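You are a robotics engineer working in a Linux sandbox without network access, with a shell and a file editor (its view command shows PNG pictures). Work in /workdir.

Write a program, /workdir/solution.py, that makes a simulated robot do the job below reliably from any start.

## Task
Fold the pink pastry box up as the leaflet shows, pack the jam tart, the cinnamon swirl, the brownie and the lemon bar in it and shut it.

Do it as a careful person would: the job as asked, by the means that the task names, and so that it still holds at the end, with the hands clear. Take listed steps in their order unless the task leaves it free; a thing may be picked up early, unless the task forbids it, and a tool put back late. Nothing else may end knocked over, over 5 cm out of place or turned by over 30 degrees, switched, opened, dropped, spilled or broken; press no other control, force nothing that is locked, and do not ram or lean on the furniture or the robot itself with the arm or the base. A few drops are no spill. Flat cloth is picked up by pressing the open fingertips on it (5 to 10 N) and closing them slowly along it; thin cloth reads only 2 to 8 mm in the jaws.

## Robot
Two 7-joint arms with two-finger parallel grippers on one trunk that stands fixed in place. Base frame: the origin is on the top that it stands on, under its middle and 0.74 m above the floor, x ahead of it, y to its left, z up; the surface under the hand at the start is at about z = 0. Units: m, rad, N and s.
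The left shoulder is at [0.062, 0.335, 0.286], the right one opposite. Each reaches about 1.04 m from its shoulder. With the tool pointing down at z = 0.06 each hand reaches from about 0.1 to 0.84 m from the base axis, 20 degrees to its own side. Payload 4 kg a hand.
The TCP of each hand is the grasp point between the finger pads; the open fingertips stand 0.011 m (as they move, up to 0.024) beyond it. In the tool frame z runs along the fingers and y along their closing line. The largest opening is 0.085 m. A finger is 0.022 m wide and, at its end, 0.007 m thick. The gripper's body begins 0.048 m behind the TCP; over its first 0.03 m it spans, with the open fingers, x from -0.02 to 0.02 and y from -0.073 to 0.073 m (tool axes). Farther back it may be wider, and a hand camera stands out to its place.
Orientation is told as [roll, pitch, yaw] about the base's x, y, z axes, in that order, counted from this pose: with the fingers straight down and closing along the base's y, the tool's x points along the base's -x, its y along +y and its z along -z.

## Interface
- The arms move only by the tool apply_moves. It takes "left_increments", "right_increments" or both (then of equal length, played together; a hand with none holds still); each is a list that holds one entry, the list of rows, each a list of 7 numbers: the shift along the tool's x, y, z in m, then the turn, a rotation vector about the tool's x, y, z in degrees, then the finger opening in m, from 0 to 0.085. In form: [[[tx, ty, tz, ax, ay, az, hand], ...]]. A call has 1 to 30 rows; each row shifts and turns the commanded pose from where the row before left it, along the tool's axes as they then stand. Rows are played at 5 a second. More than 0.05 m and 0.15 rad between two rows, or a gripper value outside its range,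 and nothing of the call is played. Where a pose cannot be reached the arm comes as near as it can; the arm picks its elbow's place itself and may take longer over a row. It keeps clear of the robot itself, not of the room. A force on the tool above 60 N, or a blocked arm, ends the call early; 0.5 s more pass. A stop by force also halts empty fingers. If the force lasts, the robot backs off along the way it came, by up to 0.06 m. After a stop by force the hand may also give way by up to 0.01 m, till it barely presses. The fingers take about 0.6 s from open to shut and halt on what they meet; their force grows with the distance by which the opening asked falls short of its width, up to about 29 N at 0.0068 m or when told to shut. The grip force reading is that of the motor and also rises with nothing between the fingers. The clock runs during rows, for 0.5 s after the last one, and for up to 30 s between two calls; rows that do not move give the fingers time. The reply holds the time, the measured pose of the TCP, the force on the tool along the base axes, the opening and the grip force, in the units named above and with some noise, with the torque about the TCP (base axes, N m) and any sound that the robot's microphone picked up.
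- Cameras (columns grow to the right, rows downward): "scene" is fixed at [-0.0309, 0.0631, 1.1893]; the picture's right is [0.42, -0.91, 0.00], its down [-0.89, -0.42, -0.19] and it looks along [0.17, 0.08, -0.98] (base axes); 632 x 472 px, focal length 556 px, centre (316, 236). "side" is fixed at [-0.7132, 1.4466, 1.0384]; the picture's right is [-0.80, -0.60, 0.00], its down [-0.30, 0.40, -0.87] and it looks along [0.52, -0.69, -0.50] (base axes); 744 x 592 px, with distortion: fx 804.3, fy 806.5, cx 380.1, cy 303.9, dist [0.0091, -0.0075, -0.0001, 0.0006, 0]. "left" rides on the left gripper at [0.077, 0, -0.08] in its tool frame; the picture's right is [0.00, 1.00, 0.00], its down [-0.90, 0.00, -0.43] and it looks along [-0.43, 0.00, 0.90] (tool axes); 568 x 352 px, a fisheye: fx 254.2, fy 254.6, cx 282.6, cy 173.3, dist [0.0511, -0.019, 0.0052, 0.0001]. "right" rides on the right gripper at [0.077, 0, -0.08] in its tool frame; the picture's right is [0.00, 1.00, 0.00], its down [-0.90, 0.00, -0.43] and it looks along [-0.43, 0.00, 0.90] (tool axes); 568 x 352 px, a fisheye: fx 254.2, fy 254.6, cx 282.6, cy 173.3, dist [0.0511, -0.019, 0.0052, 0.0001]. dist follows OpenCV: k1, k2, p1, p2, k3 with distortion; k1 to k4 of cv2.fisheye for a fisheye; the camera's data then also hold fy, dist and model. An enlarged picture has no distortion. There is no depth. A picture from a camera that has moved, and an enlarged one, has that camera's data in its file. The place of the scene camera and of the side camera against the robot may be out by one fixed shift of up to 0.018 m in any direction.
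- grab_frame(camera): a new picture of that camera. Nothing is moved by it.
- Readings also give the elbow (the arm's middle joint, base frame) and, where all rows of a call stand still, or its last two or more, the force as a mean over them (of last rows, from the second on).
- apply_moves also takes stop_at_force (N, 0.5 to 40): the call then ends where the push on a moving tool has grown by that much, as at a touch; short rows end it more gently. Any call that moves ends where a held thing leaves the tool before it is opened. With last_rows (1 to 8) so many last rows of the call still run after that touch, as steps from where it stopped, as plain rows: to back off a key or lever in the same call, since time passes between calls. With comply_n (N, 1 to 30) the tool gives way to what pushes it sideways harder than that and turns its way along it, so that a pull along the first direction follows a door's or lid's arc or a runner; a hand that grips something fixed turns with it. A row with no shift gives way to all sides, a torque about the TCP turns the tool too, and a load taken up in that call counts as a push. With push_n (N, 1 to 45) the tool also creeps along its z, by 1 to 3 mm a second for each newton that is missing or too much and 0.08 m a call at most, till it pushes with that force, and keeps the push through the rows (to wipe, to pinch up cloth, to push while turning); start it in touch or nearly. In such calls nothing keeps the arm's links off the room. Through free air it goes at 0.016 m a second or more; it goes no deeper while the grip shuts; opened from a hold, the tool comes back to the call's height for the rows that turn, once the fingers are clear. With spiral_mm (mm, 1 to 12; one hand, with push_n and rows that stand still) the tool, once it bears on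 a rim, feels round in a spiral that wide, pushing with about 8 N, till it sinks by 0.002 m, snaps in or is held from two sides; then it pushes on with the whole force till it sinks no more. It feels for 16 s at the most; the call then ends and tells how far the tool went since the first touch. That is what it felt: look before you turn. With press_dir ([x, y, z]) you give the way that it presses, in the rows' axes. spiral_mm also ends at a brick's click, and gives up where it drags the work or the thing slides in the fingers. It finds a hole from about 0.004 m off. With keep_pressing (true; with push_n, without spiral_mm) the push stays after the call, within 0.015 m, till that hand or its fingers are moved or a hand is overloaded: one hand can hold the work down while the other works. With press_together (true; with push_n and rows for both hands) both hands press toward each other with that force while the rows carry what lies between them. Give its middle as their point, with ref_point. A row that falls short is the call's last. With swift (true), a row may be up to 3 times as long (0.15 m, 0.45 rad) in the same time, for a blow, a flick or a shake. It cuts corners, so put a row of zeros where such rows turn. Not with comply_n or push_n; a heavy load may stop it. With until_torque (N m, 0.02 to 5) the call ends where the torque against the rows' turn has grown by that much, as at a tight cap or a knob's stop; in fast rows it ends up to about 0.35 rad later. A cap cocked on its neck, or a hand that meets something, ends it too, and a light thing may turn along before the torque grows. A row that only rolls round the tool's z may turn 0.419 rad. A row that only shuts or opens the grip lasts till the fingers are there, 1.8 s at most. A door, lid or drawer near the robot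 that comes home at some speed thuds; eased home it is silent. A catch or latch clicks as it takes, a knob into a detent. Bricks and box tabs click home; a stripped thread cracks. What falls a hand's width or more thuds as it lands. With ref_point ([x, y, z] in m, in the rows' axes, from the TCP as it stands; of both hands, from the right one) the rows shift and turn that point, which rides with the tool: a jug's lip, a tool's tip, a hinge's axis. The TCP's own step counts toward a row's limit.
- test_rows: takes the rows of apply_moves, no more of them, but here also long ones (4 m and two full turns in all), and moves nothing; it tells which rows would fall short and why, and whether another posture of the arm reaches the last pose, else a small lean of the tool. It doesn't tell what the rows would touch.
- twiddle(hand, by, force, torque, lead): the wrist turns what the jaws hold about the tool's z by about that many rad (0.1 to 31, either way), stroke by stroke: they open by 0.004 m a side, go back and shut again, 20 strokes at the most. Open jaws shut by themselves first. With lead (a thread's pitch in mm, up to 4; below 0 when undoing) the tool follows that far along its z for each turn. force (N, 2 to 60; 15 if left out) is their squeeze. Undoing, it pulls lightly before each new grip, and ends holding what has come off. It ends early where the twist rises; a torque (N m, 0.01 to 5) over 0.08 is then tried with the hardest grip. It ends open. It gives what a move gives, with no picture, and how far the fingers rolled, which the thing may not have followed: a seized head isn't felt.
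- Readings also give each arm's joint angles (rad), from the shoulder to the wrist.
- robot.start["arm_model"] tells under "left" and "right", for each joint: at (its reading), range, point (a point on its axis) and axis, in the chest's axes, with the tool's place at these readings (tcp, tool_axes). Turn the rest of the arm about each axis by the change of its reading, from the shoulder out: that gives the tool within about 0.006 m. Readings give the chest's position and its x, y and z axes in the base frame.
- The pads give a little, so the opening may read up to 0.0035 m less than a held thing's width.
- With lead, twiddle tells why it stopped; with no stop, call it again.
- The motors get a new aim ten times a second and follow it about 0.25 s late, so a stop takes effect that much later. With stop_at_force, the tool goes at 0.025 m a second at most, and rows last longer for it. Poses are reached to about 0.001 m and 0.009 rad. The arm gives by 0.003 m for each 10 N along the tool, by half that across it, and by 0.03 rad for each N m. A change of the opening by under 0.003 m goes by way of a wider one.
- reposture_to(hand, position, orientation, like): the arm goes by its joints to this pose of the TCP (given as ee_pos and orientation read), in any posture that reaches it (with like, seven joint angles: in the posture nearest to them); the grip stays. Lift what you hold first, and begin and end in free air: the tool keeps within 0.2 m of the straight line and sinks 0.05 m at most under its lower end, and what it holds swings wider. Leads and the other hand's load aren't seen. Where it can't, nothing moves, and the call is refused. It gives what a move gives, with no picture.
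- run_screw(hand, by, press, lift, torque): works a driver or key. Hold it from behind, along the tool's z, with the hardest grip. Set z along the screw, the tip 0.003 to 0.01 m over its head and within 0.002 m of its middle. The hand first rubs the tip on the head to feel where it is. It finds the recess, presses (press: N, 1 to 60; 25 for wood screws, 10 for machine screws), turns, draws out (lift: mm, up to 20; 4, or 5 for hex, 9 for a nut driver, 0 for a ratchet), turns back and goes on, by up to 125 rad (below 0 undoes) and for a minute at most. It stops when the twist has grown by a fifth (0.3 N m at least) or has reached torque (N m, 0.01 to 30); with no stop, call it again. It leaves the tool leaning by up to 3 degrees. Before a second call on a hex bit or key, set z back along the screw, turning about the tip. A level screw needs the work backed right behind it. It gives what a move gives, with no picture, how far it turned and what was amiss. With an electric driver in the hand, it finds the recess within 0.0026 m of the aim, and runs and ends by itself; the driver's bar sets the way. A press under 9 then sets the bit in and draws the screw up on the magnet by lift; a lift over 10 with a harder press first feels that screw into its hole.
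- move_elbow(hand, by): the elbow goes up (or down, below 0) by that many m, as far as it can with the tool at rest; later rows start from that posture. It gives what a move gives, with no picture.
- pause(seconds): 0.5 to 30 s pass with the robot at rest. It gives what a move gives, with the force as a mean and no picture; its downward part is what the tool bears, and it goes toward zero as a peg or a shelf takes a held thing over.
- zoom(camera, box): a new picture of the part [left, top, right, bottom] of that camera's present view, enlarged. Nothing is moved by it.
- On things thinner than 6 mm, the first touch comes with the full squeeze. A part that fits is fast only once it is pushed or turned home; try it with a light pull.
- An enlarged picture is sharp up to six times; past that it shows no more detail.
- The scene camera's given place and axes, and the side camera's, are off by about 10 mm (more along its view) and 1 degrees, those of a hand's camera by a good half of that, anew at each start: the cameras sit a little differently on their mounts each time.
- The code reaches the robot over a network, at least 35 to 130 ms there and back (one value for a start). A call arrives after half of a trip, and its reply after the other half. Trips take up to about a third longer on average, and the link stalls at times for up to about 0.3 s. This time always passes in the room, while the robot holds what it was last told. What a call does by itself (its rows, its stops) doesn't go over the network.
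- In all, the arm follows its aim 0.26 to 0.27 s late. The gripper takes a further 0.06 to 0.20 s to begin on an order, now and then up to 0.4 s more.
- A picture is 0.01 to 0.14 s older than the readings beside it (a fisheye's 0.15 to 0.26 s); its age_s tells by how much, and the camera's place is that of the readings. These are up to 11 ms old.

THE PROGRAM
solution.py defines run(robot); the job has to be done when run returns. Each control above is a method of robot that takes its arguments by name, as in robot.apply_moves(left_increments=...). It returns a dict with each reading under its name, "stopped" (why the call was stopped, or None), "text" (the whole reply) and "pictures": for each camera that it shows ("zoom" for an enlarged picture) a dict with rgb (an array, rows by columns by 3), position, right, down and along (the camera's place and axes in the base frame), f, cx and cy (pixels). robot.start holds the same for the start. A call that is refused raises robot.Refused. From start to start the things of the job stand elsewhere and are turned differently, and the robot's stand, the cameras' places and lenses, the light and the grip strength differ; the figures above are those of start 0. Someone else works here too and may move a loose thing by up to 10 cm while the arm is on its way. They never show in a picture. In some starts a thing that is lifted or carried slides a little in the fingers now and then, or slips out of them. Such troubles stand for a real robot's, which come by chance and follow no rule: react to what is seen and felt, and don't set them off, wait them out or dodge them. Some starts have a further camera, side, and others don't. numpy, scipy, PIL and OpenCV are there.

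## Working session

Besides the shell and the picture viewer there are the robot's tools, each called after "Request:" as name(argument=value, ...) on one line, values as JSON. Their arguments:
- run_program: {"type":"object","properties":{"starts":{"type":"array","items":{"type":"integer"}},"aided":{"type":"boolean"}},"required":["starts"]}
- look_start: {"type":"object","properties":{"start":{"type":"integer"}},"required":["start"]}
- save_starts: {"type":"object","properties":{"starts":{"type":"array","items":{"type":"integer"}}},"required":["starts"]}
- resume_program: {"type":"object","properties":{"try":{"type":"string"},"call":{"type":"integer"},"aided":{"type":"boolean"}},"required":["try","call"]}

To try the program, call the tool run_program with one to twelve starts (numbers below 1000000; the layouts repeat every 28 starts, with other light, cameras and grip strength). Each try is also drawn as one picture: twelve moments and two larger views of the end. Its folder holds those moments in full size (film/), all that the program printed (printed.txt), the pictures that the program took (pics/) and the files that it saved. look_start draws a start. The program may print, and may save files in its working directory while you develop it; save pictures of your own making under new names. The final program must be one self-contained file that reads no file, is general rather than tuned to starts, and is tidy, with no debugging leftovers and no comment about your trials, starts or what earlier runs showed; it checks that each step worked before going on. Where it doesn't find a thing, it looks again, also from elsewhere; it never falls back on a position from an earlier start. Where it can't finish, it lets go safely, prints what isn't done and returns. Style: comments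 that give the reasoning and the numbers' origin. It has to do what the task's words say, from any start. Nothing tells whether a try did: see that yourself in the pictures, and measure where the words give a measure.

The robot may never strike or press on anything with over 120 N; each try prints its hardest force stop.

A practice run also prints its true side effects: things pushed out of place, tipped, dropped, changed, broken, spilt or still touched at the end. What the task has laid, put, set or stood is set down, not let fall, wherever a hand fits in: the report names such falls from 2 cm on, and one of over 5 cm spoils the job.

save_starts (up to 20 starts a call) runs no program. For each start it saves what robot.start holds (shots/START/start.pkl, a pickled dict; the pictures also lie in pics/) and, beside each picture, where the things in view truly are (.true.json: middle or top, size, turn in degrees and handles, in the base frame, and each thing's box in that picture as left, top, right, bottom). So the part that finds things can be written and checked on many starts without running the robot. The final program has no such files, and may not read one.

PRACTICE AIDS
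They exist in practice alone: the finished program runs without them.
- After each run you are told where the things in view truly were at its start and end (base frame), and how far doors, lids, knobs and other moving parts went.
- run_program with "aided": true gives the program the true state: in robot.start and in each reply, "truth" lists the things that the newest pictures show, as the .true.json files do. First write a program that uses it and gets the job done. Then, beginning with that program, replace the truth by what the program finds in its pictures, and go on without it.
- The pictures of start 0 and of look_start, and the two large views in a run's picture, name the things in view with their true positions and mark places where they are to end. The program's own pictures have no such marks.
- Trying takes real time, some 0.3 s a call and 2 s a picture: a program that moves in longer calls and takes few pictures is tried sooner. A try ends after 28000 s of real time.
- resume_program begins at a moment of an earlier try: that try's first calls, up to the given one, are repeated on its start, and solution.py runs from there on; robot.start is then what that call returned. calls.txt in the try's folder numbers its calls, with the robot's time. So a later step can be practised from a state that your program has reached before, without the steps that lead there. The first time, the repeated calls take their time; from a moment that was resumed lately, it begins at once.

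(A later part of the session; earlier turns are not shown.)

```bash
cd /workdir && wc -l src/*.py && cat dev/build.sh && cat dev/hooks.py && ls
```

```text
  205 src/a_geo.py
  313 src/b_view.py
  119 src/c_room.py
  267 src/d_arm.py
  250 src/e_plan.py
  359 src/f_folds.py
  364 src/g_job.py
 1877 total
#!/bin/bash
# build.sh final | build.sh "PYTHON SETTINGS"
cd /workdir
if [ "$1" = final ]; then cat src/?_*.py > solution.py; else (cat src/?_*.py; echo; echo "$1"; cat dev/hooks.py; [ -n "$2" ] && cat $2) > solution.py; fi
python3 -m py_compile solution.py && wc -l solution.py


# ============================ development hooks (never part of the final program)
import pickle as _pk, time as _tm, traceback as _tb, os as _os
np.set_printoptions(precision=1, suppress=True, linewidth=220)
_LOG = open("log.txt", "w")
_T0 = _tm.time()
TRUTH = {}
_print = print
FRESH = set()
_S = {"clock": 0, "n": 0}
_SHORT = dict(zip(NAMES, "b Rs Ls Rfe Lfe F T I Rbe Lbe B L Rw Lw Fl".split()))
_TN = {"right wing": "right lid wing", "left wing": "left lid wing", "flap": "lid flap"}
USE_TRUTH = globals().get("USE_TRUTH", False)
TRIES = globals().get("TRIES")
if TRIES:
    Job.TRIES = TRIES
STOP_AFTER = globals().get("STOP_AFTER")


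def log(*a):
    _print(f"[{_S['clock']:.0f} #{_S['n']}]", *a, file=_LOG, flush=True)


def print_(*a, _p=print):
    log("PRINT", *a)


def _take(r):
    _S["clock"] = r.get("clock", _S["clock"])
    if r.get("truth"):
        FRESH.clear()
    for t in r.get("truth") or []:
        TRUTH[t["name"]] = t
        FRESH.add(t["name"])


def true_state():
    b = TRUTH.get("pink pastry box")
    if not b:
        return None
    ang = [b["tilt"]] + [TRUTH.get("pink pastry box " + _TN.get(n, n), {}).get("now", 0) for n in NAMES[1:]]
    return np.array([b["centre"][0] * 1000, b["centre"][1] * 1000, b["yaw"]]), np.array(ang, float)


def angs(a, skip=(0, 90)):
    return " ".join(f"{_SHORT[n]}={x:.0f}" for n, x in zip(NAMES, a) if min(abs(x - s) for s in skip) > 1.6)


_call = Link.call


_VER = open("verbose.txt", "w")
_JOINTS = open("joints.pkl", "wb")


def call(self, control, **kw):
    r = _call(self, control, **kw)
    _S["n"] += 1
    _take(r)
    if control == "test_rows":
        if "every row" not in r["text"]:
            log("   TEST", r["text"][:400].replace("\n", " | "))
        return r
    for l in r.get("text", "").split("\n"):
        if any(w in l for w in ("out of reach", "passed its limit", "blocked", "left the", "slip", "heard")) and not l.startswith("truth") and control != "move_elbow":
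            log("   TXT", l[:230])
    job = _S.get("job")
    if control != "grab_frame" and job:
        t = true_state() or (job.box.place, job.box.angles)
        _pk.dump((_S["n"], {k: r[k] for k in r if k.startswith(("left_", "right_"))}), _JOINTS)
        _JOINTS.flush()
        for arm in job.arms:
            if f"{arm.side}_increments" in kw or kw.get("hand") == arm.side or (control == "pause" and arm is _S.get("last")):
                _S["last"] = arm
                ax = Rotation.from_euler("xyz", arm.read("orientation")).as_matrix() * [-1, 1, -1]
                tip = 1000 * arm.read("ee_pos") + ax[:, 2] * overhang(arm.jaws())
                _print(f"#{_S['n']} {_S['clock']:.0f}", _tb.extract_stack()[-4].name[:9], arm.side[0], local(tip, t[0]), "F", turned(arm.read("force"), -t[0][2]),
                       f"g {arm.jaws():.1f}/{float(arm.read('gripper_force')):.0f}",
                       angs(t[1]) if t[1].round().tolist() != _S.get("ang") else "", "STOP" if r["stopped"] else "",
                       "|", (1000 * arm.read("ee_pos")).round().astype(int), "q", np.degrees(arm.read("joint angles")).round().astype(int), file=_VER, flush=True)
                _S["ang"] = t[1].round().tolist()
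    for name, t in TRUTH.items():
        if name in FRESH and ("pink" not in name or name == "pink pastry box") and "centre" in t:
            c, old = np.array(t["centre"]) * 1000, _S.get("pos " + name)
            held = job and (any(a.took is not None for a in job.arms) or (name == "pink pastry box" and any(f.name in ("carry", "drag") for f in _tb.extract_stack()[-8:])))
            if old is not None and length((c - old)[:2]) > 8 and not held:
                log("   MOVED", name, old, "->", c, t.get("yaw"), t.get("tilt"))
            _S["pos " + name] = c
    return r


Link.call = call
_view = Job.view
RECORDS = open("records.pkl", "wb")


def view(self, arm):
    v = _view(self, arm)
    p = dict(v.picture)
    p["rgb"] = cv2.imencode(".png", np.asarray(p["rgb"]))[1]
    _pk.dump(dict(picture=p, side=arm.side, state=self.box.state.copy(), cover=self.box.cover.copy(), loose=self.box.loose.copy(), laden=v.laden, doubt=self.doubt,
                  truth=true_state(), things={k: TRUTH[k] for k in TRUTH if "pink" not in k}, n=_S["n"], tag=_S.get("tag"), pose=arm.pose.copy(),
                  caller=[f.name for f in _tb.extract_stack()[-6:-1]]), RECORDS)
    RECORDS.flush()
    return v


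Job.view = view
_explain = Tracker.explain
_belied = Tracker._belied


def explain(self, views, guesses=({},), search=None):
    r = _explain(self, views, guesses, search)
    t = true_state()
    head = "  " + ("look" if len(guesses) == 1 else "INSPECT") + ("-search" if search else "") + " " + "".join(v.side[0] for v in views)
    bel = [round(float(_belied(self, v))) for v in views]
    head += ("" if r else " FAILED") + (f" bel {bel}" if max(bel) > 3 else "")
    if t is None:
        log(head, self.place, angs(self.angles))
        return r
    e = self.place - t[0]
    e[2] = wrap(e[2])
    e[:2] = turned(e[:2], -t[0][2])
    d = self.angles - t[1]
    fresh = ["pink pastry box " + _TN.get(n, n) in FRESH for n in NAMES]
    log(head, "err", e, ("| " + angs(t[1])) if len(guesses) > 1 else "", "|", " ".join(f"{_SHORT[n]}{x:+.0f}" for n, x, f in zip(NAMES, d, fresh) if abs(x) > 4 and f))
    return r


Tracker.explain = explain


def _wrap_log(cls, name, show):
    old = getattr(cls, name)

    def new(self, *a, **k):
        t = _tm.process_time()
        r = old(self, *a, **k)
        log(show(self, a, r), f"({_tm.process_time() - t:.1f}s)")
        return r
    setattr(cls, name, new)


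def _opt(self, a, r):
    o, h, route = r
    tag = o.tag[0].panel if isinstance(o.tag, tuple) else f"take {o.tag}"
    _S["tag"] = tag
    return f"choose {tag} {o.arm.side[0]} {o.poses[1][3:5]} hold {None if h is None else h[1][[0, 1, 3, 4]]} {route[0]} -> {route[-1] if len(route) > 1 else 'stay'}"


_wrap_log(Planner, "choose", _opt)
_wrap_log(Planner, "leg", lambda s, a, r: f" leg {r[0].side[0]} {r[1][[0, 1, 3]]} {len(r[2])}/{len(a[0])}")
_wrap_log(Job, "survey", lambda s, a, r: f"survey {s.box.place} slate {s.room.slate} {[p.place for p in s.pastries]}")
_survey = Job.survey


RESUME = globals().get("RESUME")   # (run folder, call, first step)


def survey(self):
    _S["job"] = self
    if RESUME:
        d = _pk.load(open(f"/workdir/runs/{RESUME[0]}/room.pkl", "rb"))
        self.room.obstacles, self.room.slate = d["obstacles"], d["slate"]
        self.room.set_clutter(d["obstacles"]["clutter"][0] < 0)
        _pk.dump(d, open("room.pkl", "wb"))
        for p, q in zip(self.pastries, d["pastries"]):
            p.place, p.seen = q, q is not None
        with open(f"/workdir/runs/{RESUME[0]}/records.pkl", "rb") as f, contextlib.suppress(EOFError):
            while True:
                r = _pk.load(f)
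                if r["n"] > RESUME[1]:
                    break
                self.box.state[:], self.box.cover, rec = r["state"], r["cover"], r
        t = rec["truth"]
        if t:
            for n, x in zip(NAMES, t[1]):
                TRUTH.setdefault("pink pastry box " + _TN.get(n, n), {"now": x})
            t = true_state() or t
            self.box.expect_place(t[0], 1)
            self.box.expect_angles({n: x for n, x in zip(NAMES[1:], t[1][1:]) if abs(x) > 2}, 2)
            if t[1][INDEX["inner wall"]] > 85:
                self.box.expect_angles(RollFront().result, 0.7)
        _S["skip"] = True
        _S["n"] = RESUME[1]
        return
    _survey(self)
    _pk.dump(dict(obstacles={k: (v[0].astype("f4"), v[1]) for k, v in self.room.obstacles.items()}, slate=self.room.slate, box=self.box.place,
                  pastries=[p.place for p in self.pastries], truth=dict(TRUTH), poses=[a.pose for a in self.arms]), open("room.pkl", "wb"))
    if STOP_AFTER == "survey":
        raise GiveUp


Job.survey = survey
_locate = Pastry.locate


def locate(self, *a, **k):
    r = _locate(self, *a, **k)
    t = TRUTH.get(self.name)
    if t:
        tp = np.array([t["centre"][0] * 1000, t["centre"][1] * 1000, t["yaw"]])
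        e = None if self.place is None else np.append((self.place - tp)[:2], 0 if self.round else wrap(2 * (self.place - tp)[2]) / 2)
        log("  locate", self.name, r, "err", e, "true", tp, t["centre"][2], t["tilt"])
    else:
        log("  locate", self.name, r, self.place)
    return r


Pastry.locate = locate
_attempt = Job.attempt


def attempt(self, what, *a):
    if _S.get("skip") and RESUME[2] not in what:
        return
    _S["skip"] = False
    log("==", what, f"real {_tm.time() - _T0:.0f}")
    _attempt(self, what, *a)
    if STOP_AFTER and STOP_AFTER in what:
        raise GiveUp


Job.attempt = attempt
print = print_


def run(robot):
    _take(robot.start)
    try:
        job = Job(robot)
        job.run()
    except Exception:
        log(_tb.format_exc())
        return
    log("END", f"real {_tm.time() - _T0:.0f}")
    t = true_state()
    if t:
        log(angs(t[1]), {p.name: (local(np.array(TRUTH[p.name]["centre"]) * 1000, t[0]).round().tolist(), TRUTH[p.name]["tilt"]) for p in job.pastries})
__pycache__
dev
pics
runs
shots
solution.py
src
start0
```

```bash
cd /workdir && cat src/g_job.py
```

```text
# ---------------------------------------------------------------------------- the job

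class Job:
    TRIES = 6
    # Overlapping views of the table in the arms' reach, from opposed yaws so that they also
    # calibrate the cameras. The first two draw the hands back from the wall, not yet mapped.
    SURVEY = [("right", 280, -330, 70), ("left", 260, 110, 10), ("right", 400, -230, 180),
              ("right", 280, -420, 290), ("left", 400, 100, 180), ("left", 300, 150, 270)]

    # What has been handled since the box was last inspected: the spot from above which it is
    # best seen, the panel, and the fold angles that may have come of it.
    NO_DOUBT = ((0, 40), "base", [{}])

    def __init__(self, robot):
        self.link = Link(robot)
        self.arms = [Arm(self.link, side) for side in SHOULDERS]
        self.room, self.box = Room(), Tracker()
        self.planner = Planner(self.room, self.box, self.arms)
        self.hover_height = self.planner.hover_height
        self.pastries = order_of_packing()
        self.doubt = self.NO_DOUBT

    # -- moving the hands

    def in_base(self, poses):
        return in_base(poses, self.box.place)

    def move(self, arm, poses, **how):
        arm.go(*self.in_base(poses), **how)

    def hover(self, pose):
        """The pose, in the base frame, above a pose of the box frame."""
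        return changed(self.in_base(pose), Z, self.hover_height())

    def descend(self, arm, pose):
        """Come down on a pose of the box frame, feeling the way from where the walls end."""
        pose = self.in_base(pose)
        arm.go(changed(pose, Z, max(pose[Z] + 15, 95)), settle=True)
        arm.go(pose, step=5, guard=10)

    def swing(self, arm, out, radius, first, last, force, step, force_angle):
        """Go on along an arc whose radius has risen from out by first degrees, pushing along it."""
        def spoke(angle):
            return np.array([out, UP]).T @ heading(angle)

        angles = np.linspace(first, last, int(np.radians(abs(last - first)) * radius / step) + 2)
        path = [arm.pose + np.append(radius * (spoke(a) - spoke(first)), np.zeros(3)) for a in angles[1:]]
        if not arm.play(path, push=force * spoke(force_angle)):
            raise Trouble(f"the {arm.side} hand was stopped on its arc")

    def travel(self, arm, goal, make_room=True):
        other = self.planner.other(arm)
        crowded = make_room and gap_between(arm.balls(goal), other.present_balls()) < 25
        route = None if crowded else self.planner.hand_route(arm, goal)
        if route is None and make_room:
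            self.park(other)
            route = self.planner.hand_route(arm, goal)
        if route is None:
            raise OutOfReach(f"the {arm.side} hand has no clear way")
        arm.go(*route, settle=True)
        arm.straighten(roomy=goal[Z] >= HIGH and arm.took is None)

    def park(self, arm):
        """Put a hand up and out to its own side, where the other arm never needs to be."""
        aside = np.array([240, 120 * np.sign(arm.shoulder[1])])
        yaw = bearing(aside) + np.clip(arm.roll(arm.pose), 60, 300)
        self.travel(arm, np.array([*(arm.shoulder[:2] + aside), HIGH, yaw, 0, arm.pose[GRIP]]), make_room=False)

    def clear_way(self, arm, poses):
        """Park the other hand if it is near the poses that this one is about to go through."""
        other = self.planner.other(arm)
        if gap_between(arm.balls(poses), other.present_balls()).min() < 40:
            self.park(other)

    def set_down(self, arm, pose):
        """Lower the pastry in the hand until it stands, which it should at pose, and let it go.
        It may have slid down in the fingers by up to 9 mm; anything higher is an obstacle."""
        arm.go(changed(pose, Z, max(pose[Z] + 15, 95)), settle=True)
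        arm.go(pose + np.append((PASTRY_HEIGHT + 6) * UP, np.zeros(3)), step=5, guard=8)
        for _ in range(4):
            if arm.pose[Z] > pose[Z] + 1:
                arm.feel(UP * (pose[Z] - 2 - arm.pose[Z]), 2.5)
        if arm.pose[Z] > pose[Z] + 10:
            raise Trouble("the pastry has landed on something")
        arm.took = None
        arm.set_jaws(min(85, arm.jaws() + 6))
        arm.rise(self.hover_height())

    def put_back(self, arm):
        """Return the pastry in a hand to where it was taken, or else lower it where it is."""
        take = arm.took
        with contextlib.suppress(Trouble):
            arm.rise(self.hover_height())
            self.travel(arm, changed(take, Z, self.hover_height()))
            self.set_down(arm, take)
        if arm.took is not None:
            arm.took = None
            arm.feel(UP * (take[Z] - SLATE_TOP - arm.pose[Z]), 4)

    def let_go(self):
        """Get both hands off the box, whatever they were doing."""
        for arm in self.arms:
            with contextlib.suppress(Trouble):
                if arm.took is not None:
                    self.put_back(arm)
                if arm.jaws() > 0.9 and arm.read("gripper_force") > 3:
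                    arm.set_jaws(min(85, arm.jaws() + 20))
        for arm in sorted(self.arms, key=lambda arm: -arm.pose[Z]):
            with contextlib.suppress(Trouble):
                arm.rise(max(self.hover_height(), arm.pose[Z] + 50 * (arm.pose[Z] < 250)))
        self.box.expect_angles({"base": 0}, 0.01)

    # -- looking

    def view(self, arm):
        picture = self.link.call("grab_frame", camera=arm.side)["pictures"][arm.side]
        return View(picture, arm.side, self.box.mount(arm.side), laden=any(a.took is not None for a in self.arms))

    def views_of(self, spot, target, height):
        """Pictures from above spot, for as long as they are asked for: first from height, then
        from higher up and from other sides."""
        used = []
        for height in (height, HIGH, HIGH, HIGH):
            arm, pose = self.planner.viewpoint(spot, target, height, used)
            self.travel(arm, pose)
            used.append(pose[YAW])
            yield self.view(arm)

    def survey(self):
        """Map the table, and find the blank, the slate and the pastries."""
        for arm in self.arms:
            arm.rise(Room.CLUTTER_HEIGHT + 50)
            arm.straighten(roomy=False)
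        views = []
        for side, x, y, yaw in self.SURVEY:
            arm = self.arms[list(SHOULDERS).index(side)]
            self.travel(arm, np.array([x, y, HIGH, yaw, 0, 0.0]))
            views.append(self.view(arm))
        if not self.box.explain(views, search=(Room.GRID, np.arange(-180, 180, 4))):
            raise Trouble("the blank is not in sight")
        self.room.learn(views, [placed(piece.corners, self.box.place) for piece in PIECES])
        for pastry in self.pastries:
            pastry.locate(views, self.room.slate, 100, SLATE_TOP, cell=2)

    def look(self, *arms):
        """Measure the box again from where the hands are. Returns how far it has moved."""
        before = self.box.place
        if not self.box.explain([self.view(arm) for arm in arms]):
            raise Trouble("the box is not as it was")
        return length((self.box.place - before)[:2])

    def found_in(self, view):
        """Whether a picture shows the box as it may be, in its place or else somewhere near."""
        x, y, yaw = self.box.place
        near = (Map((x - 420, y - 420), (x + 420, y + 420), 4), yaw + np.arange(-60, 61, 4))
        return any(self.box.explain([view], self.doubt[2], search) for search in (None, near))

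    def inspect(self):
        """Find out where the box is and how far it is folded."""
        vantage, panel, _ = self.doubt
        self.box.expect_place(self.box.place, 3)
        spot, target = (placed(point, self.box.place) for point in (vantage, PIECES[INDEX[panel]].corners[:2].mean(0)))
        for count, view in enumerate(self.views_of(spot, target, self.hover_height() + 30)):
            if self.found_in(view) and (count or self.box.spread(panel) < 4):
                self.doubt = self.NO_DOUBT
                return
        raise Trouble("the box is not in sight")

    # -- moving the box

    def drag(self, route):
        arm, (start, end), pinned = self.planner.stroke(route)
        self.clear_way(arm, np.linspace(start, end, 5))
        self.travel(arm, changed(start, Z, HOVER))
        arm.go(start + np.append(12 * UP, np.zeros(3)), settle=True)
        arm.touch_down(CARD)
        # The finger grips the card a little better than the table does, by about 0.15 of the
        # push. Under the slate that margin has to be 3 N.
        force = 24 if pinned else 12
        arm.press(force, keep=True)
        shift = changed(end - start, Z, 0)
        arm.play(arm.line([arm.pose + shift], 4 if pinned else 8), push=-force * UP)
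        arm.rise(HOVER + 50)
        self.box.expect_place(self.box.place + np.append(0.8 * shift[:2], 0), 12)
        if not self.found_in(self.view(arm)):
            self.inspect()

    def carry(self, route):
        arm, grip, places = self.planner.leg(route)
        self.clear_way(arm, in_base(grip, places))
        self.travel(arm, self.hover(grip))
        if self.look(arm) > 10:
            return
        self.descend(arm, grip)
        arm.set_jaws(0)
        if not 0.9 < arm.jaws() < 9:
            raise Trouble("no wall is between the fingers")
        places = np.vstack([places[:1], (places[:-2] + places[1:-1] + places[2:]) / 3, places[-1:]])
        arm.go(*in_base(changed(grip, GRIP, 0), places[1:]), step=20, settle=True)
        arm.set_jaws(grip[GRIP])
        arm.rise(self.hover_height())
        self.box.expect_place(places[-1], 3)
        self.look(arm)

    def bring_box(self, options):
        """Slide the box to a place where one of the options can be done, and return that one
        with its run of holds."""
        for _ in range(14):
            option, holds, route = self.planner.choose(options)
            if len(route) == 1:
                return option, holds
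            (self.carry if self.planner.grips() else self.drag)(route)
        raise Trouble("the box does not follow the hand")

    # -- the steps

    def pin(self, holder, hold, fold):
        """Stand the holder's fingertip on the card, and leave it pressing."""
        self.descend(holder, hold + np.append(5 * UP, np.zeros(3)))
        for _ in range(2):
            holder.press(fold.HOLD_FORCE, keep=True)
            if abs(holder.pose[Z] - hold[Z]) < 3:
                break
        else:
            raise Trouble("the holder has not landed where it should")
        if fold.pins_lid:
            self.box.expect_angles({"base": self.box.angle("back wall")}, 2)
        # The push can drag the box along by 2 or 3 mm.
        self.box.expect_place(self.box.place, 2)

    def fold(self, folds):
        """Try one of the folds, and take it off the list if it has come out well."""
        if not any(fold.done(self) for fold in folds):
            option, holds = self.bring_box([option for fold in folds for option in fold.options(self)])
            worker, holder, hold = option.arm, self.planner.other(option.arm), holds[1]
            fold, path = option.tag
            self.travel(holder, self.hover(hold))
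            if gap_between(worker.balls(self.hover(path[0])), holder.present_balls()) < 0:
                raise OutOfReach("the hands are in each other's way")
            self.travel(worker, self.hover(path[0]), make_room=False)
            if self.look(worker, holder) > 12:
                return
            self.pin(holder, hold, fold)
            if self.look(worker, holder) > 8:
                raise Trouble("the box has slid under the holder")
            worker.rehearse(self.in_base(path[:fold.REHEARSED]))
            self.doubt = (fold.vantage, fold.panel, fold.outcomes(self.box))
            fold.perform(self, holder, worker, path)
            self.box.expect_angles(fold.result, 5)
            for arm in (worker, holder):
                arm.rise(self.hover_height())
            self.box.expect_angles({"base": 0}, 0.01)
            self.inspect()
            if not fold.done(self):
                fold.try_harder(self.box)
                raise Trouble(f"the {fold.panel} stands at only {self.box.angle(fold.panel):.0f} degrees")
        folds[:] = [fold for fold in folds if not fold.done(self)]

    def grasps(self, pastry):
        """The best grasp for each arm and lean, each with the pose that sets the pastry down. A
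        hand must lean to reach what lies close to its shoulder, and keeps that lean throughout."""
        faces = np.arange(0, 360, 20) if pastry.round else pastry.place[2] + np.array([0, 180])
        for arm, lean in itertools.product(self.arms, (0, 7, -7, 14, -14)):
            # The fingers' ends stop at half the pastry's height.
            takes = np.array([fingertip((*pastry.place[:2], pastry.foot + 9), face, lean, pastry.width) for face in faces])
            slack = arm.slack(arm.wound(takes[:, None]), self.room, over_slate=True)[:, 0]
            costs = strain(slack, self.planner.COMFORT) + 3 * abs(lean)
            for turn in ((0, 180) if lean == 0 else (0,) if lean > 0 else (180,)):
                put = fingertip((*pastry.slot[:2], CARD + 9), pastry.slot[2] + turn, lean, pastry.width)
                if np.isfinite(costs.min()):
                    poses = self.planner.from_above(put)
                    yield Option(arm, poses, [(0, None)], self.box.angles, costs.min(), takes[costs.argmin()])

    def find_pastry(self, pastry):
        spot = self.room.slate if pastry.place is None else pastry.place
        for view in self.views_of(spot, spot, 260):
            if pastry.locate([view], spot, 130, SLATE_TOP, cell=2):
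                return
        raise Trouble(f"the {pastry.name} is not in sight")

    def pick(self, pastry, arm, take):
        """Pick a pastry up, about as planned in take."""
        # Asking for 4 mm less than its width squeezes it with 6 to 11 N.
        wide, tight = pastry.width + 22, pastry.width - 4
        self.travel(arm, changed(changed(take, Z, self.hover_height()), GRIP, wide))
        planned = pastry.place
        there = pastry.locate([self.view(arm)], planned, 25, pastry.foot)
        pastry.seen = False
        if not there:
            raise Trouble(f"the {pastry.name} is not where it was")
        take[:2] += (pastry.place - planned)[:2]
        if not pastry.round:
            take[YAW] += wrap(2 * (pastry.place - planned)[2]) / 2
        take[GRIP] = wide
        arm.go(take + np.append(25 * UP, np.zeros(3)), settle=True)
        arm.go(take, step=5, guard=8)
        arm.set_jaws(tight)
        arm.go(arm.pose, settle=True)
        if abs(arm.jaws() - pastry.width) > 3:
            raise Trouble(f"the {pastry.name} is not between the fingers")
        arm.took = arm.pose
        arm.rise(self.hover_height())

    def pack(self, pastries):
        """Put the first of the pastries in its slot, and take it off the list."""
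        pastry = pastries[0]
        if not pastry.seen:
            self.find_pastry(pastry)
        option, _ = self.bring_box(list(self.grasps(pastry)))
        arm, put = option.arm, changed(option.poses[0], GRIP, pastry.width - 4)
        self.pick(pastry, arm, option.tag)
        self.travel(arm, self.hover(put))
        if abs(arm.jaws() - pastry.width) > 2.5:
            raise Trouble(f"the {pastry.name} has slipped out")
        if self.look(arm) > 10:
            raise Trouble("the box has been moved")
        self.set_down(arm, self.in_base(put))
        self.box.expect_place(self.box.place, 2)
        view = self.view(arm)
        self.box.explain([view])
        pastry.locate([view], placed(pastry.slot, self.box.place), 30, CARD)
        pastries.remove(pastry)

    def attempt(self, what, step, items):
        """Call step until it has worked off all the items, each within so many tries."""
        self.planner.failed.clear()
        failures, lost, cramped = 0, False, False
        while items:
            try:
                if cramped:
                    for arm in self.arms:
                        self.park(arm)
                if lost:
                    self.inspect()
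                count, lost, cramped = len(items), False, False
                step(items)
                failures *= len(items) == count
            except Trouble as trouble:
                failures, lost, cramped = failures + 1, True, isinstance(trouble, OutOfReach)
                print(f"While trying to {what}: {trouble}.")
                self.let_go()
                if failures == self.TRIES:
                    raise GiveUp from trouble
                if failures > (1 if cramped else 2):
                    self.planner.failed.append(self.box.place)

    def run(self):
        steps = [(what, self.fold, folds) for what, folds in leaflet_steps()]
        steps += [("pack the pastries", self.pack, list(self.pastries)), ("shut the lid", self.fold, [Shut()])]
        try:
            self.survey()
            while steps:
                self.attempt(*steps[0])
                steps.pop(0)
            print("The box is folded, packed and shut.")
        except (GiveUp, Trouble):
            print("Not done: " + "; ".join(step[0] for step in steps) + ".")
        self.let_go()


def run(robot):
    Job(robot).run()
```

```bash
cd /workdir && cat src/c_room.py src/e_plan.py
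```

```text
# ---------------------------------------------------------------------------- the room

SLATE = rectangle(170, 190)
SLATE_TOP = 8.0
PASTRY_HEIGHT = 18.0
SHOULDERS = {"left": np.array([62.0, 335, 286]), "right": np.array([62.0, -335, 286])}


class Room:
    """Whatever stands on or by the table: for each kind, its height and a map of the distance
    to its footprint. A place counts as taken until a picture has shown bare table there."""

    GRID = Map((-300, -1000), (900, 1000), 5)
    CLUTTER_HEIGHT = 270   # the leaflet's stand is the tallest loose thing
    ROBOT = ("mast", "mast foot", "arm feet")   # flat card slides under these

    def __init__(self):
        xy = self.GRID.xy
        feet = np.min([length(xy - shoulder[:2]) for shoulder in SHOULDERS.values()], 0)
        self.obstacles = {
            "mast": (length(xy) - 25, np.inf),
            "mast foot": (length(xy - [10, 0]) - 60, 90),
            "arm feet": (feet - 55, 300),
            "clutter": (np.full(xy.shape[:2], -50.0), self.CLUTTER_HEIGHT),
        }
        self.slate, self.easel = None, np.zeros(xy.shape[:2])

    def learn(self, views, card):
        """Map the table from survey pictures; card lists the outlines of the blank's panels."""
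        grid = self.GRID
        spots = [grid.spots(view, 0) for view in views]
        bare = np.max([ndimage.uniform_filter(v.sample(v.wood, s), 3) for v, s in zip(views, spots)], 0) > 0.6
        grey = np.max([v.sample(v.slate, s) for v, s in zip(views, spots)], 0) * ~bare
        blank = ndimage.binary_dilation(grid.drawn(card), iterations=2)
        parts = ndimage.label(ndimage.binary_opening(bare, iterations=2) | blank)[0]
        free = parts == np.bincount(parts[blank]).argmax()
        corners = cv2.boxPoints(cv2.minAreaRect(grid.xy[free].astype(np.float32)))
        grey *= grid.drawn([corners])   # the floor is grey too
        bands = [((grey - (bare | blank)) / 2, -np.inf, 0), (free, 0, 25)]
        slate, (within, around) = grid.match([SLATE], np.arange(0, 180, 3), bands)
        if within < 0.1 or around < 0.5:
            raise Trouble("the slate is not in sight")
        self.move_slate(slate)
        free |= self.obstacles["slate"][0] < 20
        # The table stands against a wall, which is taken to rise from its far edge.
        a, b = sorted(corners[np.argsort(corners[:, 0])[2:]], key=lambda corner: corner[1])
        self.obstacles["wall"] = ((grid.xy - a) @ heading(bearing(b - a) + 90), np.inf)
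        # A panel's width of card may overhang the near edge.
        self.obstacles["near edge"] = (grid.xy[..., 0] - np.sort(corners[:, 0])[1] + WALL, CARD)
        # The robot hides the strip that it stands on, and has entries of its own.
        free |= (grid.xy[..., 0] < 90) | (self.obstacles["arm feet"][0] < 50)
        self.set_clutter(ndimage.binary_opening(~free, iterations=2))

    def set_clutter(self, taken):
        """The leaflet's easel faces the robot and leans back by 33 degrees, so in front of it the
        gap grows with the height. Two thirds of that are counted on."""
        distances = self.GRID.distances(taken)
        facing = -ndimage.gaussian_filter(distances, 1.5, order=(1, 0)) / self.GRID.cell
        self.obstacles["clutter"], self.easel = (distances, self.CLUTTER_HEIGHT), 0.43 * ramp(facing, 0.3, 1)

    def move_slate(self, place):
        self.slate = place
        taken = self.GRID.drawn([placed(SLATE, place)]) > 0
        self.obstacles["slate"] = (self.GRID.distances(taken), SLATE_TOP + PASTRY_HEIGHT)

    def gaps(self, points):
        """For each kind of obstacle, how far the points are from it; below 0 inside."""
        cells = np.round((points[..., :2] - self.GRID.low) / self.GRID.cell).astype(int)
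        cells = np.ravel_multi_index(np.moveaxis(cells, -1, 0), self.GRID.xy.shape[:2], mode="clip")
        for kind, (distances, height) in self.obstacles.items():
            aside, above = distances.ravel()[cells], np.maximum(points[..., 2] - height, 0)
            if kind == "clutter":
                aside = aside + self.easel.ravel()[cells] * np.minimum(points[..., 2], height)
            yield kind, np.where(above > 0, np.hypot(np.maximum(aside, 0), above), aside)


class Pastry:
    """A pastry's shape and looks, and its slot in the box.

    The outline's x is the way that the hand faces, so the jaws close across its width. The
    four slots were laid out to leave the most room between pastries, walls and opening
    fingers when they are filled in order, and to keep clear of the flap that tucks in at the
    front. Each slot faces so that a hand that leans back leans away from the walls.
    """

    def __init__(self, name, size, core, rim, slot):
        self.name, self.core, self.rim, self.slot, self.width = name, core, rim, slot, size[-1]
        self.round = len(size) == 1
        self.outline = self.width / 2 * heading(np.arange(0, 360, 15)) if self.round else rectangle(*size)
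        self.place, self.foot, self.seen = None, SLATE_TOP, False

    def locate(self, views, centre, radius, foot, cell=1.0):
        """Seek it within radius of centre, standing at the height foot. Its colours are mostly
        those of its top, but its near side shows too, so it is taken to lie a little lower."""
        grid = Map(centre[:2] - radius - 45, centre[:2] + radius + 45, cell)
        sums, seen = 0, 0
        for view in views:
            spots = grid.spots(view, foot + 0.7 * PASTRY_HEIGHT)
            # Only steep rays count, and not the rows from 200 on, where the dark fingers are.
            eye, colours = view.pose()[0], view.pastry_colours()
            weight = view.sample(view.coloured, spots) * (length(grid.xy - eye[:2]) < eye[2]) * (spots[..., 1] < 200)
            sums = sums + weight * [view.sample(colours[key], spots) for key in (self.core, self.rim, "cake")]
            seen = seen + weight
        core, rim, cake = sums / (seen + 0.05)
        yaws = [0] if self.round else np.arange(0, 180, 3 * cell)
        place, scores = grid.match([self.outline], yaws, [(core, -np.inf, -10), (rim, -6, 0), (-cake, 0, 8)])
        found = scores[0] > 0.55 and scores[1] + scores[2] > 0.17
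        if found:
            self.place, self.foot, self.seen = place, foot, True
        return found


def order_of_packing():
    return [Pastry("brownie", (50, 40), "chocolate", "cake", (-43, -12, -15)),
            Pastry("lemon bar", (54, 34), "lemon", "cake", (15, -15, -15)),
            Pastry("cinnamon swirl", (50,), "crust", "cake", (-25, 34, 100)),
            Pastry("jam tart", (51,), "filling", "crust", (34, 29, 43))]


# ---------------------------------------------------------------------------- planning

HOVER = 150.0   # TCP height from which a hand clears the box's walls and its camera sees the box
HIGH = 380.0    # TCP height from which a hand clears the leaflet
CAMERA_SETBACK = 77.0

# An option is one way to do something, in the box frame: an arm and its poses; the runs of poses,
# each with a cost, that the other arm may keep step with; the fold angles that the card passes through;
# a cost of its own; and whatever its maker needs to recognise it.
Option = collections.namedtuple("Option", "arm poses holds angles cost tag")


def strain(slack, comfort):
    """A cost that is 0 with comfort to spare, grows as the slack is used up, then is infinite."""
    cost = np.where(slack < 0, np.inf, 200 * np.maximum(0, 1 - slack / comfort) ** 2)
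    return cost.sum(-1)


def cheapest_ways(free, weight, steps, start, ring=False):
    """Dijkstra's search over the free cells of a grid, which are numbered in their order. steps
    has the cost of a step along each axis; with ring, the last axis joins up. Returns each
    cell's cost from start, and its predecessor."""
    number = np.where(free, free.cumsum().reshape(free.shape) - 1, -1)
    number = np.pad(number, [(0, 1)] * (free.ndim - 1) + [(0, 0 if ring else 1)], constant_values=-1)
    edges = []
    for move in itertools.product((-1, 0, 1), repeat=free.ndim):
        beside = np.roll(number, move, range(free.ndim))
        pairs = (number >= 0) & (beside >= 0) & (0 < np.count_nonzero(move) <= 2)
        edges.append((number[pairs], beside[pairs], weight[beside[pairs]] * length(np.multiply(move, steps))))
    sources, targets, costs = (np.concatenate(column) for column in zip(*edges))
    graph = coo_matrix((costs, (sources, targets)), (len(weight),) * 2).tocsr()
    return dijkstra(graph, indices=start, return_predecessors=True)


def way_to(cell, before):
    way = [cell]
    while before[way[0]] >= 0:
        way.insert(0, before[way[0]])
    return way


def wall_grip(u, v, face):
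    # At this height the pads hold the wall's upper 30 mm, and the tips stay above the pastries.
    return np.array([u, v, 47, face, 0, 30.0])


class Planner:
    """Finds routes for the hands, and places and routes for the box."""

    COMFORT = np.array([70, 35, 35])   # of reach, roll and gap, as in Arm.slack
    STEPS = np.array([20, 20, 10])     # of the grid of box places
    TRIP = 100                         # the cost of moving the box at all

    def __init__(self, room, box, arms):
        self.room, self.box, self.arms = room, box, arms
        self.failed = []

    def other(self, arm):
        return self.arms[1 - self.arms.index(arm)]

    def hand_route(self, arm, goal):
        """Poses that lead to goal clear of the room and the other arm, or None. The way is sought
        on a grid of place, height and roll, never lower than its ends, and then pulled straight.
        Near its ends it may be as tight as they are."""
        start, goal, still = arm.pose, arm.wound([goal])[0], self.other(arm).present_balls()

        def slack(poses):
            apart = gap_between(arm.balls(poses), still) - 25
            return np.concatenate([arm.slack(poses, self.room) - [10, 0, 10], apart[..., None]], -1)

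        tight = np.minimum(slack(np.array([start, goal])) - 4, 0)

        def clear(a, b):
            poses = np.linspace(a, b, 3 + int(length((b - a)[:4]) / 15))
            near = ramp(length(poses[:, None, :4] - [start[:4], goal[:4]]), 200, 60)
            return (slack(poses) >= (near[..., None] * tight).min(1)).all()

        route = [start, goal]
        if not clear(start, goal):
            low = min(start[Z], goal[Z], HIGH)
            axes = (np.arange(120, 541, 35), np.arange(-680, 681, 40), (low, (low + HIGH) / 2, HIGH),
                    np.arange(30, 331, 25), [0], [goal[GRIP]])
            nodes = np.stack(np.meshgrid(*axes, indexing="ij"), -1)[..., 0, 0, :].astype(float)
            nodes[..., YAW] += bearing(nodes[..., :3] - arm.shoulder)
            free = np.array([(slack(part) > 8).all(-1) for part in nodes])
            nodes = nodes[free]
            ends = [next((i for i in length(nodes[:, :4] - end[:4]).argsort()[:60] if clear(end, nodes[i])), None)
                    for end in (start, goal)]
            if None in ends:
                return None
            cost, before = cheapest_ways(free, np.ones(len(nodes)), (1, 1, 2, 1), ends[0])
            if np.isinf(cost[ends[1]]):
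                return None
            rest, route = [*nodes[way_to(ends[1], before)], goal], [start]
            while rest:
                skip = next((k for k in range(len(rest) - 1, 0, -1) if clear(route[-1], rest[k])), 0)
                route.append(rest[skip])
                rest = rest[skip + 1:]
        # No stretch may turn by half a turn, or the hand would take it the other way.
        return np.vstack([np.linspace(a, b, 2 + int(abs(b - a)[YAW] / 150))[1:] for a, b in zip(route, route[1:])])

    def viewpoint(self, spot, target, height, used):
        """An arm and a pose that bring a camera above spot, with target in the picture. The
        camera sees little of what lies behind it. Yaws that were used before are avoided."""
        offsets = np.arange(-150, 151, 30)
        x, y, yaw = (axis.ravel() for axis in np.meshgrid(offsets, offsets, np.arange(0, 360, 20)))
        camera = spot[:2] + np.c_[x, y]
        behind = ((camera - target[:2]) * heading(yaw)).sum(1)
        cost = 2 * np.hypot(x, y) + 4 * np.maximum(behind, 0) + sum(300 * (abs(wrap(yaw - a)) < 60) for a in used)
        choices = []
        for arm in self.arms:
            poses = np.c_[camera + CAMERA_SETBACK * heading(yaw), 0 * x + height, yaw, 0 * x, 0 * x + arm.pose[GRIP]]
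            poses = arm.wound(poses[:, None])[:, 0]
            total = cost + strain(arm.slack(poses, self.room), self.COMFORT) + length((poses - arm.pose)[:, :4]) / 4
            total += 60 * (gap_between(arm.balls(poses), self.other(arm).present_balls()) < 25)
            choices.append((total.min(), arm, poses[total.argmin()]))
        cost, arm, pose = min(choices, key=lambda choice: choice[0])
        if np.isinf(cost):
            raise Trouble("no camera can be brought there")
        return arm, pose

    def grips(self):
        """The ways to take hold of the box by a wall that stands."""
        walls = [(sign * 81.5, 0, 90) for sign, name in ((1, "right side"), (-1, "left side"))
                 if self.box.angle(name) > 60]
        if self.box.angle("inner wall") > 80:
            walls.append((0, -64.5, 0))
        return [(arm, wall_grip(u, v, face + turn)) for arm in self.arms for u, v, face in walls for turn in (0, 180)]

    def hover_height(self):
        return max(HOVER, border_points(self.box.place, self.box.angles)[:, 2].max() + 60)

    def from_above(self, pose):
        return np.array([pose, changed(pose, Z, self.hover_height())])

    def slack(self, arm, poses, places):
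        """An arm's least slack over a run of poses of the box frame, for each place of the box."""
        return arm.slack(arm.wound(in_base(poses, places[:, None])), self.room).min(1)

    def intrusion(self, places, margin, angles, under_robot=True):
        """For each place and each kind of obstacle, how much of the card comes within margin."""
        outline = border_points((0, 0, 0), angles)[CUT][::3]
        counts = outline[:, 2] > (4 if under_robot else -np.inf)
        parts = [[(np.maximum(margin - gap, 0) * (counts if kind in Room.ROBOT else 1)).sum(-1)
                  for kind, gap in self.room.gaps(placed(outline, part[:, None]))]
                 for part in np.array_split(places, len(places) // 3000 + 1)]
        return np.hstack(parts).T

    def box_routes(self):
        """The places that the box can be slid to, the cost of getting there, and each one's
        predecessor. A flat blank cannot be gripped, and so not turned. A box that starts on or
        under something may move, but only so that it is never deeper in."""
        here, angles, grips = self.box.place, self.box.angles, self.grips()
        axes = [np.arange(np.ceil((low - at) / step), (high - at) / step)
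                for low, high, at, step in zip((60, -520), (540, 520), here, self.STEPS)]
        axes = [np.union1d(axis, [0]) for axis in axes] + [np.arange(36 if grips else 1)]
        cells = np.stack(np.meshgrid(*axes, indexing="ij"), -1)
        places, start = here + cells * self.STEPS, (cells == 0).all(-1)
        depth = self.intrusion(places.reshape(-1, 3), 10, angles)
        free = (depth <= 1.1 * depth[start.ravel()]).all(1).reshape(start.shape)
        if grips:
            free[free] = np.any([(self.slack(arm, self.from_above(grip), places[free]) > 10).all(-1) for arm, grip in grips], 0)
        free |= start
        weight = 1 + self.intrusion(places[free], 20, angles, under_robot=False).sum(1) ** 0.5 / 8
        cost, before = cheapest_ways(free, weight, (2, 2, 2.5), start[free].argmax(), ring=bool(grips))
        return places[free], np.where(cost > 0, cost + self.TRIP, np.inf), before

    def best_at(self, options, places, trip, spare):
        """The cheapest way, among options and places: cost, option, run of holds, place's number."""
        for place in self.failed:
            trip = trip + 300 * ((length((places - place)[:, :2]) < 50) & (abs(wrap(places[:, 2] - place[2])) < 25))
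        best = (np.inf,)
        for option in options:
            cost, other = trip + option.cost, self.other(option.arm)
            live = np.flatnonzero(cost < best[0])
            # The places are tried in batches, cheapest first, as long as one may still win.
            for batch in np.array_split(live[cost[live].argsort()], len(live) // 400 + 1):
                batch = batch[cost[batch] < best[0]]
                cost[batch] += strain(self.slack(option.arm, option.poses, places[batch]) - spare, self.COMFORT)
                cost[batch] += np.where(self.intrusion(places[batch], 4 + spare, option.angles).any(1), np.inf, 0)
                for extra, hold in option.holds:
                    batch = batch[cost[batch] < best[0]]
                    total = cost[batch] + extra
                    if hold is not None:
                        total += strain(self.slack(other, np.unique(hold, axis=0), places[batch]) - spare, self.COMFORT)
                        # The fold has seen to the gap between the hands; here the links count.
                        live = total < best[0]
                        a, b = (arm.balls(in_base(poses, places[batch[live], None]))
                                for arm, poses in ((option.arm, option.poses), (other, hold)))
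                        apart = np.minimum(gap_between(a, b, LINKS), gap_between(b, a, LINKS)).min(1, keepdims=True)
                        total[live] += strain(apart - spare, 45)
                    if total.min(initial=np.inf) < best[0]:
                        best = (total.min(), option, hold, batch[total.argmin()])
        return best

    def choose(self, options):
        """The best option, its run of holds, and the box's route: one place if it can stay."""
        here = self.box.place[None]
        stay = self.best_at(options, here, np.zeros(1), 0)
        if stay[0] < self.TRIP:
            return *stay[1:3], here
        places, trip, before = self.box_routes()
        trip += 3 * self.intrusion(places, 25, self.box.angles, under_robot=False).sum(1) ** 0.5
        # A new place must be roomier than the present one need be, for the box never lands just so.
        move = self.best_at(options, places, np.where(trip < stay[0], trip, np.inf), 6)
        if np.isinf(min(stay[0], move[0])):
            raise Trouble("there is no place on the table where the arms can do it")
        if stay[0] <= move[0]:
            return *stay[1:3], here
        route = places[way_to(move[3], before)]
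        route[:, 2] = route[0, 2] + np.append(0, np.cumsum(wrap(np.diff(route[:, 2]))))
        return *move[1:3], route

    def leg(self, route):
        """The grip that takes the box farthest along a route: arm, poses of the hand, places."""
        def reach(grip):
            arm, pose = grip
            runs = arm.wound(in_base(self.from_above(pose)[:, None], route))
            slack = arm.slack(runs, self.room).min(0)
            count = np.append((slack > 0).all(-1), False).argmin()
            return count, -strain(slack[:count], self.COMFORT).max(initial=0)

        arm, pose = max(self.grips(), key=reach)
        count = reach((arm, pose))[0]
        if count < 2:
            raise Trouble("no hand can take the box along its route")
        return arm, pose, route[:count]

    def stroke(self, route):
        """How to drag the flat blank along the start of a route: arm, two poses, and whether the
        slate lies on the card. The finger pulls in line with what resists, so as not to turn it."""
        here = route[0]
        card = border_points(here, self.box.angles)
        under = dict(self.room.gaps(card))["slate"] < 5
        shift = (route[min(len(route) - 1, 2 if under.any() else 6)] - here)[:2]
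        across = heading(bearing(shift) + 90)
        resisting = card[under if under.any() else CUT, :2].mean(0)
        options = []
        for arm, u, v, face in itertools.product(self.arms, (-50, 0, 50), range(-40, 221, 20), range(0, 360, 60)):
            pose = in_base(fingertip((u, v, CARD), face), here)
            # The finger slips on the card for about a fifth of its way.
            poses = arm.wound([pose, pose + np.append(1.2 * shift, np.zeros(4))])
            offline = abs((pose[:2] - resisting) @ across) * (4 if under.any() else 1)
            options.append((strain(arm.slack(poses, self.room).min(0), self.COMFORT) + offline + abs(u) / 5, arm, poses))
        cost, arm, poses = min(options, key=lambda option: option[0])
        if np.isinf(cost):
            raise Trouble("no hand reaches the blank")
        return arm, poses, under.any()
```

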